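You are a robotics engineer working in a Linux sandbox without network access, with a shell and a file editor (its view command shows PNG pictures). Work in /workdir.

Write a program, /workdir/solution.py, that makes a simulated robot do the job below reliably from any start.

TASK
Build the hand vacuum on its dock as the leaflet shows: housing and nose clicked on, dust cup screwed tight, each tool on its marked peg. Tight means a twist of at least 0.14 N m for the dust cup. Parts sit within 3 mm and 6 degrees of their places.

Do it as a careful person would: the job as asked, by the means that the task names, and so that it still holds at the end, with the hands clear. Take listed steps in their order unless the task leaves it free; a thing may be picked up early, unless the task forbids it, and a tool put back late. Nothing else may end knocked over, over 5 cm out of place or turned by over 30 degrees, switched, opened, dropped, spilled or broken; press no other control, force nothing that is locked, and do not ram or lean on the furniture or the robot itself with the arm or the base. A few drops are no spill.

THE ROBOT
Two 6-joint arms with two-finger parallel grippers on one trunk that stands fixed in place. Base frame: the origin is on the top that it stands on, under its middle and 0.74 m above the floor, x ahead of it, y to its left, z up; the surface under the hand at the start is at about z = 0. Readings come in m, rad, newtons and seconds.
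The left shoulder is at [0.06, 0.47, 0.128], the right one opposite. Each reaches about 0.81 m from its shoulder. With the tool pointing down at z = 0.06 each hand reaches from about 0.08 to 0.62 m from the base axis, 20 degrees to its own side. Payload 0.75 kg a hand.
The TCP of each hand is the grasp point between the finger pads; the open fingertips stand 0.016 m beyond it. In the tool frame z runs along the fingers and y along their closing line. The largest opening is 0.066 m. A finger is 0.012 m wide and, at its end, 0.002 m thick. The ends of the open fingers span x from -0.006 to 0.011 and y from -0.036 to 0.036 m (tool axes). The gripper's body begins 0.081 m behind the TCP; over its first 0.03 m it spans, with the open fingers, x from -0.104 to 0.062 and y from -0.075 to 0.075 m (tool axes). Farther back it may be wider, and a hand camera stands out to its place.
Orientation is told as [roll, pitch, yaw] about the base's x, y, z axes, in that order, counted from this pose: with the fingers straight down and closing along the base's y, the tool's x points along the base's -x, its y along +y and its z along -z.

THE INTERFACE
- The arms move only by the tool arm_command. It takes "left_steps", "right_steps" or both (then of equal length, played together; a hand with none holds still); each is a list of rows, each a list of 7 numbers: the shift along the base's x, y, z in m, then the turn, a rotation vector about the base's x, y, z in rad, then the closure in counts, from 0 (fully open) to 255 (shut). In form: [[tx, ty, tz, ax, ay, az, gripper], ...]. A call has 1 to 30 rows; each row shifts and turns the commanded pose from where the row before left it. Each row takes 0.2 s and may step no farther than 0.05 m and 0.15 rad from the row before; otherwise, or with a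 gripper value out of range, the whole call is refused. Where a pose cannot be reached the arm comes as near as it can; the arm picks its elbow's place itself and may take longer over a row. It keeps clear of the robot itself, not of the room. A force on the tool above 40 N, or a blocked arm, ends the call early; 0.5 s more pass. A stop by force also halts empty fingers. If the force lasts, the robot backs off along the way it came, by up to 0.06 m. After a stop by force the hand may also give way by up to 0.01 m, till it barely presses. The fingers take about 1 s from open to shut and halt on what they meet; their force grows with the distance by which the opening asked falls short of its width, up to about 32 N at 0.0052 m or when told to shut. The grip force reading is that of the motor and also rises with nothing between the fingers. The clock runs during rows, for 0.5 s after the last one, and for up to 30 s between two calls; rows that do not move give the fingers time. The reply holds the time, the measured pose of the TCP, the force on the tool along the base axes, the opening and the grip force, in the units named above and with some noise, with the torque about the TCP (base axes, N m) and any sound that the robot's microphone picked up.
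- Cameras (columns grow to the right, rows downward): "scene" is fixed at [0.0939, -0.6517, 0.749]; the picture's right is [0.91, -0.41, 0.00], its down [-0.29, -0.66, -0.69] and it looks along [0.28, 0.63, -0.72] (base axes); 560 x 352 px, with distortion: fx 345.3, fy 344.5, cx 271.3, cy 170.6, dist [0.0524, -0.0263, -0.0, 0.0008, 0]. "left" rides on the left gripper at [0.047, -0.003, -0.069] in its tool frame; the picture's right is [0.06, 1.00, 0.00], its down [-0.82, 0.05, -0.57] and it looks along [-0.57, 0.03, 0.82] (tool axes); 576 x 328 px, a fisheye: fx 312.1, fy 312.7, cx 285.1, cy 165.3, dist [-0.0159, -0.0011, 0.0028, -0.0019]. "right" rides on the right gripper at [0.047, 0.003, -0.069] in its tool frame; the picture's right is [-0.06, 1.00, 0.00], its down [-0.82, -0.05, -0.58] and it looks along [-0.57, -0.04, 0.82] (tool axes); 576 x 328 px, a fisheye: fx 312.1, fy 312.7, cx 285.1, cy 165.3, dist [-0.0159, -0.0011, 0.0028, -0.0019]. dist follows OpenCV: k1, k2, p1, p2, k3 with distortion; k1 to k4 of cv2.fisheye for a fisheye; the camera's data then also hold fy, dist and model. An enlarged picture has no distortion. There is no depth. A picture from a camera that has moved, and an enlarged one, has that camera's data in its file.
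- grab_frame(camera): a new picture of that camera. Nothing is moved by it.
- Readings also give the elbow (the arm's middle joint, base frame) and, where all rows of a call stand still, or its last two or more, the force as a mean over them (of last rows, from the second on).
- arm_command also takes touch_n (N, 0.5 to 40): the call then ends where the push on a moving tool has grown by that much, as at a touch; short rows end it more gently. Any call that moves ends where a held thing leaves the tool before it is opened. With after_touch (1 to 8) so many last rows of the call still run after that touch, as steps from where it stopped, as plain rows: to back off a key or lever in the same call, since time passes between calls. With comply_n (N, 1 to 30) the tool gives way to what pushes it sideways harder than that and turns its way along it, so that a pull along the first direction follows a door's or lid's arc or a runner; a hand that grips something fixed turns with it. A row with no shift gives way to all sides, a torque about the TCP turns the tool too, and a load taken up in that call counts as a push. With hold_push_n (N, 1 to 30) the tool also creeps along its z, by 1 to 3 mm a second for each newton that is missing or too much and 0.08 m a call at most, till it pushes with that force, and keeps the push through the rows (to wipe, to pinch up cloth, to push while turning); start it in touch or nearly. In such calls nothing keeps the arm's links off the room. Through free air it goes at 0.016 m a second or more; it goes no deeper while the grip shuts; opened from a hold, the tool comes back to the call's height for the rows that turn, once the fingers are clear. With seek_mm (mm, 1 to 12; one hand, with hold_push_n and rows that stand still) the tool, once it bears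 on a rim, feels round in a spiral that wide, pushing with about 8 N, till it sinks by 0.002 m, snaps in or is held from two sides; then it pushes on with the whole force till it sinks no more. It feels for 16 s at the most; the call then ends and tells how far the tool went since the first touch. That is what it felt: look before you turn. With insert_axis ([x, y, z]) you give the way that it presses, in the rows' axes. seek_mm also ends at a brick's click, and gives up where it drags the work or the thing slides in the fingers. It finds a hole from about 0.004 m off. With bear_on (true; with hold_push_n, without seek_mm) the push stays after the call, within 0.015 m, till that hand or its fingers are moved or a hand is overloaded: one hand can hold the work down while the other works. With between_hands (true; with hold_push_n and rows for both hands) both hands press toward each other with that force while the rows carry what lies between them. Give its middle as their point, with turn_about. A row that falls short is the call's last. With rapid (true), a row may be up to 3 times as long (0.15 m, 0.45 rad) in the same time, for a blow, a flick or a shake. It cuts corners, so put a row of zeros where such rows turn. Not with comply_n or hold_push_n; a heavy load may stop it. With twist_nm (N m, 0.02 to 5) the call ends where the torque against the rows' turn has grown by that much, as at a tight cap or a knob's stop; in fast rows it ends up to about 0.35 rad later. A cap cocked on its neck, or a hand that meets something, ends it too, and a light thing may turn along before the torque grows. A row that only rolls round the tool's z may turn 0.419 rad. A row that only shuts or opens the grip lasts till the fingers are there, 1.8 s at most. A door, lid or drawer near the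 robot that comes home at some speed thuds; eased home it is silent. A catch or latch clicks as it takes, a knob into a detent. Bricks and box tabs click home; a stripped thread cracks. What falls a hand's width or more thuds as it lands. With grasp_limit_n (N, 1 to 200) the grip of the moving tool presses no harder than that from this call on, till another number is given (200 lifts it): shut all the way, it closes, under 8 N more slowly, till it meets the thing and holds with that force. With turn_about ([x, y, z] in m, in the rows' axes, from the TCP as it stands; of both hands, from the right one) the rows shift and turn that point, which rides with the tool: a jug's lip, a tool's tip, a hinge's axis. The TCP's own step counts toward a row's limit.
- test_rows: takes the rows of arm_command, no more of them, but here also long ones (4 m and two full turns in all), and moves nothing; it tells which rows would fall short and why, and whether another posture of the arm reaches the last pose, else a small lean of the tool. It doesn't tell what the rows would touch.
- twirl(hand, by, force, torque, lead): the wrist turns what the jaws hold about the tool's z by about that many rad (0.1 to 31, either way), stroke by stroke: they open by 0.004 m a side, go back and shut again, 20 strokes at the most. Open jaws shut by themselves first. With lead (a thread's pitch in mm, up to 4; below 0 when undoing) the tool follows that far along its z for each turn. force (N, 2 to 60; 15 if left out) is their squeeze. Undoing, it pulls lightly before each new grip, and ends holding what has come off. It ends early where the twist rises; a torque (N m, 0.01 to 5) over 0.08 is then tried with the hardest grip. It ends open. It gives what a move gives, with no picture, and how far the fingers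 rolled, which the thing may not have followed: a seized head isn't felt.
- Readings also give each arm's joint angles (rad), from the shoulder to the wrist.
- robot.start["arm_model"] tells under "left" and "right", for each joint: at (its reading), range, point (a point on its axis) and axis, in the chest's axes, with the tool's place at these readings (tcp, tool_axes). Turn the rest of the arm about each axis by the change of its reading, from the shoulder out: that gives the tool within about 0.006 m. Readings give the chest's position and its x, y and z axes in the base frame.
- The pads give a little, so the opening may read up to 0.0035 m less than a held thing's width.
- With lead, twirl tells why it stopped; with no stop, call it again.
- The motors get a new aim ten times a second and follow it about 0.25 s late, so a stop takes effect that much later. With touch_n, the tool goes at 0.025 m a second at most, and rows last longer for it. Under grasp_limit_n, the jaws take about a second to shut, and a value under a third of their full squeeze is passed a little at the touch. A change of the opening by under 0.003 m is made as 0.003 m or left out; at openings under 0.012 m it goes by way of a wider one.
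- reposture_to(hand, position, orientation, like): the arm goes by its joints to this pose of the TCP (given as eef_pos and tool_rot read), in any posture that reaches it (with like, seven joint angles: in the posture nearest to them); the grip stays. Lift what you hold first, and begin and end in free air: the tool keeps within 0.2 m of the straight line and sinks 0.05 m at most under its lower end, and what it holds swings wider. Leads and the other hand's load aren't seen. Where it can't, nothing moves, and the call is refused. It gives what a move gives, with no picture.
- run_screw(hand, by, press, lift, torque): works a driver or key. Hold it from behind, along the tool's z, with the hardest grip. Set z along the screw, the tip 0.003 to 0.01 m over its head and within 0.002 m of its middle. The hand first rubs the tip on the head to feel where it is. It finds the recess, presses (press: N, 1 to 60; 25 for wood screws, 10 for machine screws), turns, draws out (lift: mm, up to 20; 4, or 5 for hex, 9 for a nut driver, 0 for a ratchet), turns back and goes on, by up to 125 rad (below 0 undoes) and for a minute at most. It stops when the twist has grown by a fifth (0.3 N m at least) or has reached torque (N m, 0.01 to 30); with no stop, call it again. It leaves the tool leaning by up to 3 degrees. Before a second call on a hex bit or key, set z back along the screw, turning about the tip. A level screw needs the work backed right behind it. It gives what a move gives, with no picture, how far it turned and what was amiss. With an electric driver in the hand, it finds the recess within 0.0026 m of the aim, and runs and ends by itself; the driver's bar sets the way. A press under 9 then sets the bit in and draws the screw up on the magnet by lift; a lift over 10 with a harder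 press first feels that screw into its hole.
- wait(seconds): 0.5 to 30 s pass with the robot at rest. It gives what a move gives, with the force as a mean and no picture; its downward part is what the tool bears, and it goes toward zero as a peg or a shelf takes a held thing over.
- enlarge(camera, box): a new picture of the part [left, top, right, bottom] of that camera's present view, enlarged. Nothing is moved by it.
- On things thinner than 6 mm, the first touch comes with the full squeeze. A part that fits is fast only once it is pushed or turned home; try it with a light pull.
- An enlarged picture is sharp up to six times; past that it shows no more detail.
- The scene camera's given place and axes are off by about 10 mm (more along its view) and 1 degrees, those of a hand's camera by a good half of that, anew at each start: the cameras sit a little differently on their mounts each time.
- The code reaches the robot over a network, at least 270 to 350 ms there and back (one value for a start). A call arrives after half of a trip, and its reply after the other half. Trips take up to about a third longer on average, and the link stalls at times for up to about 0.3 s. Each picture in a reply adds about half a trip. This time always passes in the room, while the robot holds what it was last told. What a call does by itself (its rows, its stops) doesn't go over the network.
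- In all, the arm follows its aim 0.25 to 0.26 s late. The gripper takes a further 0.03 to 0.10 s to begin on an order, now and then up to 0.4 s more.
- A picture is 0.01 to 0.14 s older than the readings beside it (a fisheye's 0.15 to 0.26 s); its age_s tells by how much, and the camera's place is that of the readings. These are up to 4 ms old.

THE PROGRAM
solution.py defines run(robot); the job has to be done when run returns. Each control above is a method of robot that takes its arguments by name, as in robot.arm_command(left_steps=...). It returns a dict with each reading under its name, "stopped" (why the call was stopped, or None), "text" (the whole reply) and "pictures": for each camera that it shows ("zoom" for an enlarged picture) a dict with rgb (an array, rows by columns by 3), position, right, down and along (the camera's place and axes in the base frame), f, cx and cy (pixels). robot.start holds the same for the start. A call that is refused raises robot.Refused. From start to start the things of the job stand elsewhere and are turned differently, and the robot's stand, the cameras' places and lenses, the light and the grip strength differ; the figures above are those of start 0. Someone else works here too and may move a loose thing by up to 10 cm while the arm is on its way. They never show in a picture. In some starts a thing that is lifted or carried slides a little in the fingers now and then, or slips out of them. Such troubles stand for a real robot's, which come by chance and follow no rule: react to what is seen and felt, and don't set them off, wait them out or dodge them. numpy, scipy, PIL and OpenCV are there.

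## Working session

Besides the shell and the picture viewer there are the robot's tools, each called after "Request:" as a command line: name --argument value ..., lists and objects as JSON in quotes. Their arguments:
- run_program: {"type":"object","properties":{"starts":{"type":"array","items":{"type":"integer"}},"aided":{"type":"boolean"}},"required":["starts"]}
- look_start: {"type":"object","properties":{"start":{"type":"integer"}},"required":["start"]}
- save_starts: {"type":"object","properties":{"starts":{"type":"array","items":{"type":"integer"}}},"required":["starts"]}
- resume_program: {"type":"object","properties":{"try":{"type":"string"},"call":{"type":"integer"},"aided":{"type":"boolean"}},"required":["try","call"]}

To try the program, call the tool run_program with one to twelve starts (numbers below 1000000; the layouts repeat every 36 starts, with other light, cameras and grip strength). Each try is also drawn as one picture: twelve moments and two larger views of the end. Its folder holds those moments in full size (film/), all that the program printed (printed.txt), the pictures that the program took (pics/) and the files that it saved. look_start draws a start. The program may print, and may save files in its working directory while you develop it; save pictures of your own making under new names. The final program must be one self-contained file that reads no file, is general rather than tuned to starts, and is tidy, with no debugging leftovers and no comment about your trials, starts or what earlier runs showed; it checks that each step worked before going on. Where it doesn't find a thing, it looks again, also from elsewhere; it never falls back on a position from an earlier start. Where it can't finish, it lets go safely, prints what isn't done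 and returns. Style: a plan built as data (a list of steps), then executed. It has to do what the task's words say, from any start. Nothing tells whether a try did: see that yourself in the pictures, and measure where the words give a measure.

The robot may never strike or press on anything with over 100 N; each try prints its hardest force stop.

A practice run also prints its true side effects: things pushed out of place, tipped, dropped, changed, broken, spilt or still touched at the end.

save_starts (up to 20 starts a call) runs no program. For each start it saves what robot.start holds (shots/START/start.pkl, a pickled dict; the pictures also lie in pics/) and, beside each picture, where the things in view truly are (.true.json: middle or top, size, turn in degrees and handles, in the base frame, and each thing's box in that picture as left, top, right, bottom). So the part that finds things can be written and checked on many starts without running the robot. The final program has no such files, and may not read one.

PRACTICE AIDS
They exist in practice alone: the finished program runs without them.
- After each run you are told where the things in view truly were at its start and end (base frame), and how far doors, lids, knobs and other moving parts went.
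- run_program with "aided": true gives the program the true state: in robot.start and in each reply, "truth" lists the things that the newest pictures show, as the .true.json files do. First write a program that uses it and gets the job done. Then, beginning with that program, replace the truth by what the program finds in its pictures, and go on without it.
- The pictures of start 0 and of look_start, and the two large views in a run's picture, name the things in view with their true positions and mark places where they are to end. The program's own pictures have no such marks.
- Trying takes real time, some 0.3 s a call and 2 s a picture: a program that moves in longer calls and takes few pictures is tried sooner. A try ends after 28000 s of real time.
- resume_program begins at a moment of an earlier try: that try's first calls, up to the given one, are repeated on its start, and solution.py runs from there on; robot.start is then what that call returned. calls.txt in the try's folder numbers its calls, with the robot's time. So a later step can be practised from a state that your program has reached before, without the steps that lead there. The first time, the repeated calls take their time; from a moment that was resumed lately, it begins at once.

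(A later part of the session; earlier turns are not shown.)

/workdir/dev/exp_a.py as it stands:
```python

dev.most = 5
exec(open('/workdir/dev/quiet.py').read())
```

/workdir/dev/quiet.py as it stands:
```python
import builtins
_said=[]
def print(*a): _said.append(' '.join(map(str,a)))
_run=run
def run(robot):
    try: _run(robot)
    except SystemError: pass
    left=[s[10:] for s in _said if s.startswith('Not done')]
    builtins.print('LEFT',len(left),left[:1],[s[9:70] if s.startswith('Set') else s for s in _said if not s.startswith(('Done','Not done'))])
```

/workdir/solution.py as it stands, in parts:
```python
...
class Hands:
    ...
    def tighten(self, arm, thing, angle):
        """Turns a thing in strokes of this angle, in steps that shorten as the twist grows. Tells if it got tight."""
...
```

Request:
run_program --starts '[73,76,74,81,77,84,86,79]'

```text
start 73: the program ran to its end; ended at 1102 s after 532 calls; force stops 0; side effects: none; picture: runs/017_start73/film.png
truly, at the start (base frame, m): charging dock middle [0.315, -0.03, 0.029], turned -90.0 degrees; battery handle middle [0.219, 0.001, 0.047], turned -165.0 degrees; fan motor middle [0.234, 0.211, 0.032], turned -166.0 degrees; foam filter middle [0.449, 0.08, 0.023], turned 28.0 degrees; pleated filter middle [0.373, 0.324, 0.03], turned -74.0 degrees; mesh shroud middle [0.244, -0.409, 0.038], turned -70.0 degrees; slot nozzle middle [0.43, -0.197, 0.055], turned 100.0 degrees; dusting brush middle [0.462, -0.361, 0.038], turned 21.0 degrees; wide nozzle middle [0.393, -0.418, 0.041], turned -30.0 degrees; motor housing middle [0.444, 0.34, 0.037], turned 14.0 degrees; dust cup middle [0.212, -0.275, 0.037], turned 173.0 degrees; nose cone middle [0.305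, -0.31, 0.03], turned 55.0 degrees; hand vacuum board middle [0.335, -0.03, 0.006], turned -90.0 degrees; hand vacuum leaflet middle [0.615, 0.017, 0.133], turned -90.0 degrees
truly, at the end (base frame, m): charging dock middle [0.315, -0.03, 0.029], turned -90.0 degrees; battery handle middle [0.316, 0.035, 0.063], turned -147.0 degrees; fan motor middle [0.316, 0.035, 0.106], turned 141.0 degrees; foam filter middle [0.315, 0.035, 0.145], turned -3.0 degrees; pleated filter middle [0.315, 0.035, 0.174], turned -158.0 degrees; mesh shroud middle [0.315, 0.035, 0.172], turned -173.0 degrees; slot nozzle middle [0.324, -0.032, 0.071], turned 92.0 degrees; dusting brush middle [0.323, -0.076, 0.054], turned 104.0 degrees; wide nozzle middle [0.324, -0.122, 0.057], turned 92.0 degrees; motor housing middle [0.316, 0.035, 0.127], turned 21.0 degrees; dust cup middle [0.316, 0.035, 0.178], turned 59.0 degrees; nose cone middle [0.316, 0.035, 0.227], turned 156.0 degrees
LEFT 0 [] ['the right arm was stopped: stopped in row 21 (right hand): th']

start 76: the program ran to its end; ended at 1070 s after 522 calls; force stops 0; side effects: none; picture: runs/017_start76/film.png
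truly, at the start (base frame, m): charging dock middle [0.344, -0.036, 0.029], turned 177.0 degrees; battery handle middle [0.211, 0.111, 0.047], turned 17.0 degrees; fan motor middle [0.258, 0.373, 0.032], turned 52.0 degrees; foam filter middle [0.321, 0.137, 0.023], turned 9.0 degrees; pleated filter middle [0.42, 0.397, 0.03], turned -106.0 degrees; mesh shroud middle [0.262, -0.185, 0.038], turned 75.0 degrees; slot nozzle middle [0.423, -0.139, 0.055], turned -14.0 degrees; dusting brush middle [0.389, -0.233, 0.038], turned 36.0 degrees; wide nozzle middle [0.475, -0.334, 0.041], turned -147.0 degrees; motor housing middle [0.448, 0.33, 0.037], turned 123.0 degrees; dust cup middle [0.177, -0.249, 0.037], turned 162.0 degrees; nose cone middle [0.299, -0.333, 0.03], turned 13.0 degrees; hand vacuum board middle [0.335, 0.02, 0.006], turned -90.0 degrees; hand vacuum leaflet middle [0.61, 0.027, 0.133], turned -89.0 degrees
truly, at the end (base frame, m): charging dock middle [0.344, -0.036, 0.029], turned 177.0 degrees; battery handle middle [0.409, -0.038, 0.063], turned 64.0 degrees; fan motor middle [0.409, -0.039, 0.106], turned 89.0 degrees; foam filter middle [0.409, -0.038, 0.145], turned -63.0 degrees; mesh shroud middle [0.409, -0.038, 0.172], turned 26.0 degrees; slot nozzle middle [0.342, -0.043, 0.071], turned -1.0 degrees; dusting brush middle [0.297, -0.041, 0.054], turned 84.0 degrees; wide nozzle middle [0.252, -0.04, 0.057], turned 177.0 degrees; motor housing middle [0.409, -0.038, 0.127], turned 115.0 degrees; dust cup middle [0.409, -0.038, 0.178], turned 50.0 degrees; nose cone middle [0.409, -0.038, 0.227], turned 99.0 degrees
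LEFT 0 [] []

start 74: the program ran to its end; ended at 2135 s after 1059 calls; force stops 0; side effects: none; picture: runs/017_start74/film.png
truly, at the start (base frame, m): charging dock middle [0.427, -0.187, 0.029], turned -91.0 degrees; battery handle middle [0.24, 0.32, 0.047], turned -163.0 degrees; fan motor middle [0.197, 0.106, 0.032], turned -100.0 degrees; foam filter middle [0.458, 0.155, 0.023], turned 60.0 degrees; pleated filter middle [0.33, 0.343, 0.03], turned 136.0 degrees; mesh shroud middle [0.21, -0.143, 0.038], turned 112.0 degrees; slot nozzle middle [0.445, 0.079, 0.055], turned 81.0 degrees; dusting brush middle [0.295, -0.289, 0.038], turned 54.0 degrees; wide nozzle middle [0.538, -0.358, 0.012], turned 0.0 degrees; motor housing middle [0.337, 0.254, 0.037], turned -156.0 degrees; dust cup middle [0.19, -0.312, 0.037], turned -144.0 degrees; nose cone middle [0.285, -0.39, 0.03], turned 163.0 degrees; hand vacuum board middle [0.335, -0.03, 0.006], turned -90.0 degrees; hand vacuum leaflet middle [0.609, -0.049, 0.133], turned -89.0 degrees
truly, at the end (base frame, m): charging dock middle [0.428, -0.187, 0.029], turned -91.0 degrees; battery handle middle [0.427, -0.122, 0.063], turned -104.0 degrees; fan motor middle [0.428, -0.122, 0.106], turned -177.0 degrees; foam filter middle [0.428, -0.122, 0.145], turned 109.0 degrees; pleated filter middle [0.428, -0.122, 0.174], turned 164.0 degrees; mesh shroud middle [0.427, -0.122, 0.172], turned 40.0 degrees; slot nozzle middle [0.436, -0.189, 0.071], turned 88.0 degrees; dusting brush middle [0.435, -0.234, 0.054], turned 5.0 degrees; wide nozzle middle [0.435, -0.365, 0.024], turned -61.0 degrees; motor housing middle [0.427, -0.122, 0.127], turned 130.0 degrees; dust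 cup middle [0.427, -0.122, 0.178], turned -15.0 degrees; nose cone middle [0.427, -0.122, 0.227], turned -104.0 degrees
LEFT 2 ['put the wide nozzle on the dock'] ['no grip on the wide nozzle suits its place', 'no grip on the wide nozzle suits its place', 'no grip on the wide nozzle suits its place', 'no grip on the wide nozzle suits its place', 'no grip on the wide nozzle suits its place', 'something holds the right arm back']

start 81: the program ran to its end; ended at 1089 s after 514 calls; force stops 0; side effects: none; picture: runs/017_start81/film.png
truly, at the start (base frame, m): charging dock middle [0.393, -0.026, 0.029], turned 119.0 degrees; battery handle middle [0.204, 0.134, 0.047], turned -94.0 degrees; fan motor middle [0.211, 0.068, 0.032], turned -16.0 degrees; foam filter middle [0.438, 0.146, 0.023], turned -64.0 degrees; pleated filter middle [0.403, 0.3, 0.03], turned -113.0 degrees; mesh shroud middle [0.23, -0.206, 0.038], turned -171.0 degrees; slot nozzle middle [0.469, -0.229, 0.055], turned -44.0 degrees; dusting brush middle [0.668, -0.376, 0.017], turned 50.0 degrees; wide nozzle middle [0.489, -0.288, 0.041], turned 61.0 degrees; motor housing middle [0.477, 0.268, 0.037], turned -113.0 degrees; dust cup middle [0.206, -0.351, 0.037], turned -73.0 degrees; nose cone middle [0.377, -0.3, 0.03], turned -8.0 degrees; hand vacuum board middle [0.335, -0.03, 0.006], turned -90.0 degrees; hand vacuum leaflet middle [0.605, -0.03, 0.133], turned -90.0 degrees
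truly, at the end (base frame, m): charging dock middle [0.393, -0.026, 0.029], turned 119.0 degrees; battery handle middle [0.424, -0.082, 0.063], turned 164.0 degrees; fan motor middle [0.423, -0.082, 0.106], turned -45.0 degrees; foam filter middle [0.424, -0.082, 0.145], turned -131.0 degrees; pleated filter middle [0.424, -0.082, 0.174], turned -84.0 degrees; mesh shroud middle [0.424, -0.082, 0.172], turned 58.0 degrees; slot nozzle middle [0.385, -0.027, 0.071], turned -62.0 degrees; dusting brush middle [0.364, 0.012, 0.054], turned -161.0 degrees; wide nozzle middle [0.341, 0.052, 0.057], turned 118.0 degrees; motor housing middle [0.424, -0.082, 0.127], turned 87.0 degrees; dust cup middle [0.424, -0.082, 0.178], turned -3.0 degrees; nose cone middle [0.424, -0.082, 0.227], turned 61.0 degrees
LEFT 0 [] ['the left arm was stopped: stopped in row 7 (left hand): the h']

start 77: the program ran to its end; ended at 1256 s after 555 calls; force stops 0; side effects: vac sleeve on the floor; picture: runs/017_start77/film.png
truly, at the start (base frame, m): charging dock middle [0.377, -0.008, 0.029], turned -89.0 degrees; battery handle middle [0.117, 0.322, 0.025], turned 89.0 degrees; fan motor middle [0.243, 0.361, 0.032], turned -126.0 degrees; foam filter middle [0.435, 0.21, 0.023], turned -61.0 degrees; pleated filter middle [0.316, 0.399, 0.03], turned -80.0 degrees; mesh shroud middle [0.124, -0.086, 0.021], turned 89.0 degrees; slot nozzle middle [0.464, -0.068, 0.055], turned -30.0 degrees; dusting brush middle [0.34, -0.179, 0.038], turned -142.0 degrees; wide nozzle middle [0.466, -0.271, 0.041], turned -69.0 degrees; motor housing middle [0.417, 0.455, 0.037], turned 153.0 degrees; dust cup middle [0.245, -0.274, 0.037], turned -115.0 degrees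; nose cone middle [0.396, -0.283, 0.03], turned -175.0 degrees; hand vacuum board middle [0.335, 0.07, 0.006], turned -90.0 degrees; hand vacuum leaflet middle [0.61, 0.086, 0.133], turned -89.0 degrees
truly, at the end (base frame, m): charging dock middle [0.377, -0.008, 0.029], turned -89.0 degrees; battery handle middle [0.376, 0.058, 0.063], turned -167.0 degrees; fan motor middle [0.375, 0.058, 0.106], turned 145.0 degrees; foam filter middle [0.435, 0.21, 0.023], turned -61.0 degrees; pleated filter middle [0.316, 0.399, 0.03], turned -80.0 degrees; mesh shroud middle [0.124, -0.086, 0.021], turned 89.0 degrees; slot nozzle middle [0.464, -0.068, 0.055], turned -30.0 degrees; dusting brush middle [0.34, -0.179, 0.038], turned -142.0 degrees; wide nozzle middle [0.466, -0.271, 0.041], turned -69.0 degrees; motor housing middle [-0.106, 1.017, -0.715], turned 89.0 degrees; dust cup middle [0.254, -0.274, 0.037], turned 2.0 degrees; nose cone middle [0.396, -0.283, 0.03], turned -175.0 degrees
LEFT 13 ['put the motor housing on the battery handle'] ['the motor housing is nowhere to be seen', 'the motor housing is nowhere to be seen', 'the motor housing is nowhere to be seen', 'the motor housing is nowhere to be seen', 'the motor housing is nowhere to be seen', 'the motor housing is nowhere to be seen']

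start 84: the program ran to its end; ended at 1148 s after 536 calls; force stops 0; side effects: none; picture: runs/017_start84/film.png
truly, at the start (base frame, m): charging dock middle [0.315, -0.03, 0.029], turned -90.0 degrees; battery handle middle [0.116, 0.163, 0.025], turned -84.0 degrees; fan motor middle [0.242, 0.17, 0.032], turned -22.0 degrees; foam filter middle [0.454, -0.008, 0.023], turned 163.0 degrees; pleated filter middle [0.477, 0.252, 0.03], turned -175.0 degrees; mesh shroud middle [0.21, -0.087, 0.038], turned 164.0 degrees; slot nozzle middle [0.46, 0.108, 0.055], turned 166.0 degrees; dusting brush middle [0.571, -0.282, 0.017], turned 64.0 degrees; wide nozzle middle [0.315, -0.276, 0.041], turned 136.0 degrees; motor housing middle [0.33, 0.249, 0.037], turned 109.0 degrees; dust cup middle [0.259, -0.383, 0.037], turned 176.0 degrees; nose cone middle [0.423, -0.26, 0.03], turned 71.0 degrees; hand vacuum board middle [0.335, -0.03, 0.006], turned -90.0 degrees; hand vacuum leaflet middle [0.613, -0.021, 0.133], turned -89.0 degrees
truly, at the end (base frame, m): charging dock middle [0.316, -0.03, 0.029], turned -90.0 degrees; battery handle middle [0.316, 0.035, 0.063], turned -1.0 degrees; fan motor middle [0.317, 0.035, 0.106], turned -49.0 degrees; foam filter middle [0.317, 0.035, 0.145], turned 78.0 degrees; pleated filter middle [0.317, 0.035, 0.174], turned 159.0 degrees; mesh shroud middle [0.316, 0.035, 0.172], turned -149.0 degrees; slot nozzle middle [0.324, -0.032, 0.071], turned -92.0 degrees; dusting brush middle [0.571, -0.282, 0.017], turned 64.0 degrees; wide nozzle middle [0.315, -0.276, 0.041], turned 136.0 degrees; motor housing middle [0.316, 0.035, 0.127], turned 67.0 degrees; dust cup middle [0.316, 0.035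, 0.178], turned 114.0 degrees; nose cone middle [0.316, 0.035, 0.227], turned 21.0 degrees
LEFT 3 ['put the dusting brush on the dock'] ['no grip on the dusting brush', 'no grip on the dusting brush', 'no grip on the dusting brush', 'no grip on the dusting brush', 'no grip on the dusting brush', 'no grip on the dusting brush']

start 86: the program ran to its end; ended at 1067 s after 501 calls; force stops 0; side effects: none; picture: runs/017_start86/film.png
truly, at the start (base frame, m): charging dock middle [0.343, -0.05, 0.029], turned 88.0 degrees; battery handle middle [0.133, 0.188, 0.025], turned 87.0 degrees; fan motor middle [0.258, 0.35, 0.032], turned 127.0 degrees; foam filter middle [0.404, 0.177, 0.023], turned 151.0 degrees; pleated filter middle [0.374, 0.259, 0.03], turned 11.0 degrees; mesh shroud middle [0.222, -0.057, 0.038], turned -77.0 degrees; slot nozzle middle [0.447, 0.046, 0.055], turned 133.0 degrees; dusting brush middle [0.432, -0.25, 0.038], turned 138.0 degrees; wide nozzle middle [0.311, -0.351, 0.041], turned 76.0 degrees; motor housing middle [0.471, 0.315, 0.037], turned 19.0 degrees; dust cup middle [0.187, -0.225, 0.037], turned -115.0 degrees; nose cone middle [0.426, -0.429, 0.027], turned -133.0 degrees; hand vacuum board middle [0.335, -0.03, 0.006], turned -90.0 degrees; hand vacuum leaflet middle [0.605, -0.03, 0.133], turned -90.0 degrees
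truly, at the end (base frame, m): charging dock middle [0.343, -0.05, 0.029], turned 88.0 degrees; battery handle middle [0.341, -0.115, 0.063], turned -103.0 degrees; fan motor middle [0.341, -0.114, 0.106], turned 2.0 degrees; foam filter middle [0.341, -0.115, 0.145], turned 151.0 degrees; pleated filter middle [0.342, -0.115, 0.174], turned 16.0 degrees; mesh shroud middle [0.342, -0.114, 0.172], turned -84.0 degrees; slot nozzle middle [0.335, -0.048, 0.071], turned 92.0 degrees; dusting brush middle [0.337, -0.003, 0.054], turned 166.0 degrees; wide nozzle middle [0.339, 0.043, 0.057], turned 89.0 degrees; motor housing middle [0.341, -0.115, 0.127], turned 46.0 degrees; dust cup middle [0.341, -0.115, 0.178], turned 9.0 degrees; nose cone middle [0.341, -0.115, 0.227], turned 23.0 degrees
LEFT 0 [] []

start 79: the program ran to its end; ended at 1433 s after 678 calls; force stops 1, the hardest at 44 N; side effects: none; picture: runs/017_start79/film.png
truly, at the start (base frame, m): charging dock middle [0.327, -0.042, 0.029], turned 77.0 degrees; battery handle middle [0.178, 0.077, 0.047], turned 103.0 degrees; fan motor middle [0.14, 0.179, 0.02], turned 51.0 degrees; foam filter middle [0.414, 0.123, 0.023], turned 64.0 degrees; pleated filter middle [0.428, 0.343, 0.03], turned -144.0 degrees; mesh shroud middle [0.198, -0.185, 0.038], turned 50.0 degrees; slot nozzle middle [0.337, -0.199, 0.055], turned 173.0 degrees; dusting brush middle [0.402, -0.456, 0.017], turned -178.0 degrees; wide nozzle middle [0.529, -0.304, 0.012], turned 169.0 degrees; motor housing middle [0.332, 0.227, 0.037], turned 169.0 degrees; dust cup middle [0.232, -0.36, 0.037], turned 119.0 degrees; nose cone middle [0.321, -0.323, 0.03], turned 170.0 degrees; hand vacuum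 board middle [0.335, -0.03, 0.006], turned -90.0 degrees; hand vacuum leaflet middle [0.605, -0.03, 0.133], turned -90.0 degrees
truly, at the end (base frame, m): charging dock middle [0.327, -0.042, 0.029], turned 77.0 degrees; battery handle middle [0.312, -0.105, 0.063], turned 144.0 degrees; fan motor middle [0.312, -0.104, 0.106], turned 138.0 degrees; foam filter middle [0.312, -0.104, 0.145], turned 113.0 degrees; pleated filter middle [0.312, -0.104, 0.174], turned 136.0 degrees; mesh shroud middle [0.312, -0.104, 0.172], turned 60.0 degrees; slot nozzle middle [0.32, -0.038, 0.071], turned 83.0 degrees; dusting brush middle [0.33, 0.006, 0.054], turned -123.0 degrees; wide nozzle middle [0.344, 0.159, 0.024], turned -148.0 degrees; motor housing middle [0.312, -0.105, 0.127], turned 109.0 degrees; dust cup middle [0.312, -0.105, 0.178], turned 136.0 degrees; nose cone middle [0.312, -0.105, 0.227], turned -83.0 degrees
LEFT 2 ['put the wide nozzle on the dock'] ['the foam filter is not in the fingers as it was taken', 'the left arm was stopped: stopped in row 13 (left hand): the ', 'no grip on the wide nozzle suits its place', 'the wide nozzle cannot be set down with this grip', 'the wide nozzle cannot be set down with this grip', 'the wide nozzle cannot be set down with this grip']
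```

```bash
cd /workdir
cp solution.py tmp/solution_017.py; grep -v "follow\|kept\|checkpoint\|  spot" runs/017_start77/log.txt | cut -c1-220 | head -70
```

```text
   0     0    1 ===== find the dock and the parts
   6     9    1 fingers left [0.72 0.72 0.72]
   9    12    1 fingers right [0.71 0.71 0.71]
  22    29    3 dock guesses [139.2 139.1 139.2]
  22    29    4   calib [[0.3, -0.2, -0.2, -1.8, -0.9, -0.3], [-0.0, -0.0, 0.0, 0.0, -0.0, 0.0]] [0.3843 0.0013] -88.6 worst 0.7
  24    34    4 dock left [0.54 0.54 0.54] [-1.4 -7.   0.7 -0.4  0.5  0. ]
  24    34    5   calib [[-0.1, -0.0, -0.2, -1.9, -1.5, -0.8], [-0.0, 0.0, 0.0, -0.0, 0.0, -0.0]] [ 0.3868 -0.0028] -88.8 worst 1.8
  26    41    5 dock left [0.54] [ 5.1  4.1  2.   0.5 -0.2  0.7]
  26    41    5   calib [[0.0, 0.0, -0.1, -2.1, -1.9, -0.5], [0.0, 0.0, -0.0, -0.0, -0.0, 0.0]] [ 0.3896 -0.002 ] -88.3 worst 1.6
  28    45    6 dock left [0.59] [-1.1 -0.1  0.4 -0.   0.4 -0.1]
  28    45    6   calib [[0.0, 0.1, -0.1, -2.2, -1.9, -0.6], [-0.0, 0.0, 0.0, 0.0, -0.0, -0.0]] [ 0.3898 -0.0025] -88.4 worst 1.9
  30    49    6 dock left [0.61] [ 0.5 -0.3  1.5 -0.1 -0.  -0. ]
  30    49    7   calib [[0.0, 0.1, -0.1, -2.2, -2.0, -0.5], [0.0, 0.0, -0.0, -0.0, 0.0, -0.0]] [ 0.3903 -0.0024] -88.3 worst 1.7
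  45    72    8 dock right [0.56 0.56 0.56] [-12.9  -5.    0.5   1.3   2.3  -1.9]
  45    72    8   calib [[0.9, 0.2, -0.2, -2.2, -1.9, -0.5], [0.5, 0.2, -0.2, -1.5, -1.0, -0.8]] [ 0.3828 -0.0082] -89.2 worst 1.8
  47    79    9 dock right [0.52 0.52 0.52] [-3.2 -7.1 -7.2 -1.2  0.5  0.1]
  47    79   10   calib [[1.0, 0.2, -0.2, -2.2, -1.9, -0.4], [0.7, 0.1, -0.3, -2.5, -1.1, 0.2]] [ 0.3824 -0.0089] -89.3 worst 1.9
  49    83   10 dock right [0.58] [ 0.  -0.9  0.2 -0.1  0.1  0.1]
  49    83   11   calib [[1.0, 0.2, -0.2, -2.2, -1.9, -0.4], [0.7, 0.2, -0.4, -2.4, -1.1, 0.1]] [ 0.3828 -0.0087] -89.2 worst 1.9
  51    88   11 dock right [0.59] [ 0.7 -0.1  0.7  0.1  0.3 -0.1]
  51    88   12   calib [[1.0, 0.2, -0.3, -2.2, -1.9, -0.4], [0.7, 0.1, -0.3, -2.5, -1.1, 0.1]] [ 0.3828 -0.0088] -89.2 worst 1.9
  53    93   12 dock right [0.58] [ 0.4 -1.3  0.3 -0.1 -0.  -0.1]
  53    93   13   calib [[1.0, 0.2, -0.2, -2.2, -1.9, -0.4], [0.7, 0.1, -0.3, -2.5, -1.1, 0.2]] [ 0.3826 -0.0088] -89.2 worst 1.9
  54   100   15 board [0.342 0.07  0.   ] -0.27180968487875995 143.21898
  54   100   15 leaflet [0.62  0.084 0.   ] 0.0 147.73619
  54   100   67 found [('moto', 0.68), ('batt', 0.73), ('dust', 0.67), ('wide', 0.82), ('slot', 0.81), ('foam', 0.93), ('dust', 0.6), ('fan ', 0.66), ('mesh', 0.56), ('plea', 0.68), ('nose', 0.56)]
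  54   100   67 survey check []
  54   100   67 ===== put the battery handle on the dock
  58   142   68 look battery handle [('batt', 71, 0.85, 90), ('batt', 70, 0.84, 90), ('batt', 69, 0.83, 88), ('batt', 40, 0.5, 90), ('batt', 37, 0.46, 90), ('batt', 22, 0.27, 90)]
  58   142   68   fit [[0.64 0.5 ]] [0.1247 0.323  0.0265] 90.1
  58   142   69 plan 4.61 left tilt 135 [0.2225 0.1097 0.037 ]
  61   150   69 reach battery handle left score 0.61 share 0.34 [-0.3 -1.3 -0.9  0.   0.3 -0.3]
  63   154   69      settle [ 2.1 -2.5  1.9 -0.5 -0.8 -0. ]
  64   156   69      settle [ 1.  -0.4  0.6  0.2 -0.1 -0.3]
  65   158   69   !! arm_command None {'heard': 'thud, thud'}
  65   158   69   shut 0.0488 for 0.05 32.9
  67   160   69   in hand 0.64 moved [-0.6 -0.2 -0.9 -0.1 -0.2  0.1] width 0.0488
  67   160   69   over 0.16
  70   169   70   in hand 0.61 moved [-0.1  0.  -0.   0.  -0.  -0. ] width 0.049
  71   172   70     sink 4.5 off [-0.5  0.7  2.6  0.4  0.   0.1] [ 0.13  0.01 -0.88  0.03  0.04  0.02]
  72   174   70     sink -6.0 off [ 0.1  0.8 -0.1  0.7 -0.1 -0. ] [-2.91  1.81 10.42  0.01  0.08  0.05]
  79   188   71 look battery handle [('batt', 75, 0.89, 89), ('batt', 74, 0.87, 90), ('batt', 72, 0.86, 90), ('batt', 39, 0.47, 90), ('batt', 39, 0.46, 90), ('batt', 13, 0.16, 90)]
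  79   188   71   fit [[0.54 0.59]] [0.24   0.1431 0.0378] 90.1
  79   188   71 plan 0.13 left tilt 45 direct
  82   194   72 reach battery handle left score 0.51 share 0.61 [ 0.5 -0.8  0.6 -0.5  0.3 -0.1]
  84   199   72      settle [ 1.4 -0.2  1.1 -0.2 -0.4 -0.1]
  85   201   72      settle [ 0.1 -0.1  1.7 -0.3 -0.  -0.3]
  86   202   72      settle [ 0.1 -0.1  1.7 -0.3 -0.  -0.3]
  87   204   72   shut 0.0484 for 0.05 32.3
  89   206   72   in hand 0.54 moved [ 0.6 -0.1 -0.6 -0.5 -0.5  0.5] width 0.0484
  89   206   72   over 0.04
  95   222   73   in hand 0.49 moved [ 0.2  0.  -0.1 -0.   0.1  0. ] width 0.0484
  95   222   74   compare [[0.49, 0.53], [0.52, 0.54]] base moved [-0.6  0.1  0.9] lean 0.2
  95   222   74    error [-0.5  2.7 26.1] lean 0.5 yaw -0.2
  96   225   74     sink 19.5 off [ 0.7  0.6 20.   0.2 -0.3 -0.4] [-0.21 -0.37 -0.98  0.02  0.02  0.  ]
  97   227   74     sink 8.3 off [ 0.6  0.5  8.4  0.1 -0.2 -0.1] [ 0.74 -1.76 -0.16 -0.02  0.01 -0.04]
  98   229   74     sink -3.0 off [ 0.4  0.4 -0.4 -0.2 -0.2 -0.1] [ 0.7   0.54  3.19  0.09  0.1  -0.04]
  99   230   74   short -0.4 
 103   234   75   compare [[0.54, 0.55], [0.53, 0.58]] base moved [ 0.9 -0.5 -0.3] lean 0.1
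 103   234   75    error [-0.5  0.4  0.1] lean 0.1 yaw -0.0
 103   234   75 ===== put the fan motor on the battery handle
 108   249   76 look fan motor [('fan ', 30, 0.78, 0), ('fan ', 28, 0.73, 1), ('fan ', 4, 0.12, 87), ('fan ', 4, 0.11, 87), ('fan ', 3, 0.08, 87), ('fan ', 2, 0.07, 180)]
 108   249   76   fit [[0.53 0.49]] [0.2515 0.3611 0.0324] 0.1
 108   249   77 plan 0.19 left tilt 30 direct
 111   254   77 reach fan motor left score 0.5 share 0.68 [-1.7 -1.7 -0.3  0.1  0.2 -0. ]
 113   258   77      settle [ 0.1 -2.5  0.8 -0.1 -0.4  0.1]
 114   260   77      settle [-0.6 -1.1  1.4 -0.1 -0.1  1. ]
 115   262   77   shut 0.0397 for 0.041 32.9
 117   264   77   in hand 0.52 moved [ 0.2 -0.2 -1.6  0.3  0.3 -0.2] width 0.0397
 117   264   77   over 0.05
```

View /workdir/runs/017_start77/film.png

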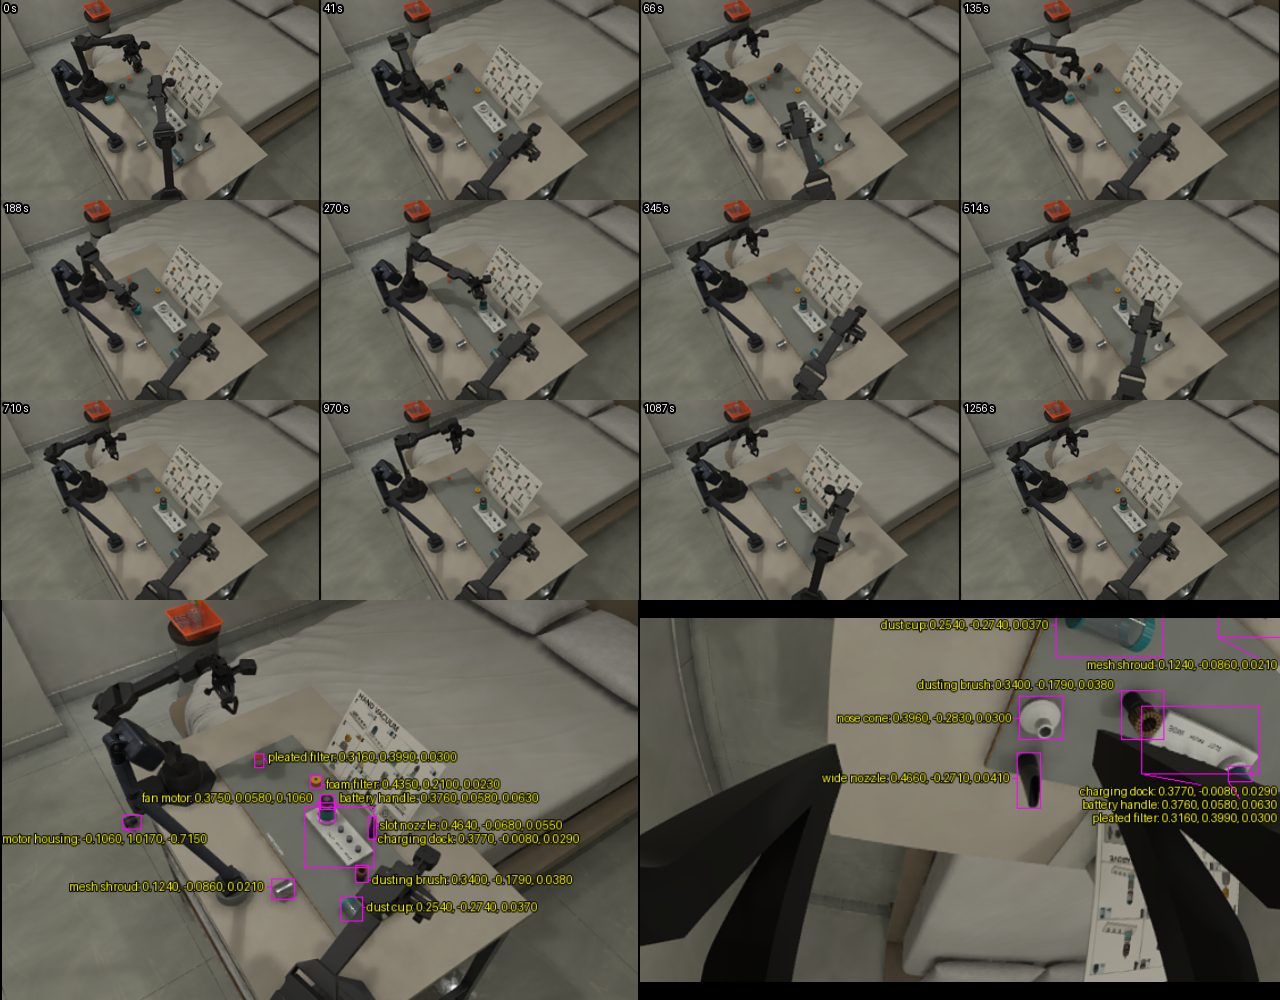

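```bash
cd /workdir; ls; ls runs | tail -20; wc -l src/*
```

```text
dev
pics
runs
shots
solution.py
src
start0
tmp
015_start1
015_start10
015_start13
015_start18
015_start21
015_start4
016_start1
016_start10
016_start13
016_start18
016_start21
016_start4
017_start73
017_start74
017_start76
017_start77
017_start79
017_start81
017_start84
017_start86
   187 src/a_geometry.py
   330 src/b_shapes.py
   256 src/c_vision.py
   194 src/d_arm.py
   180 src/e_cell.py
    85 src/f_calibration.py
   217 src/g_finding.py
   180 src/h_grips.py
   178 src/i_eyes.py
   143 src/j_hands.py
   304 src/k_job.py
  2254 total
```

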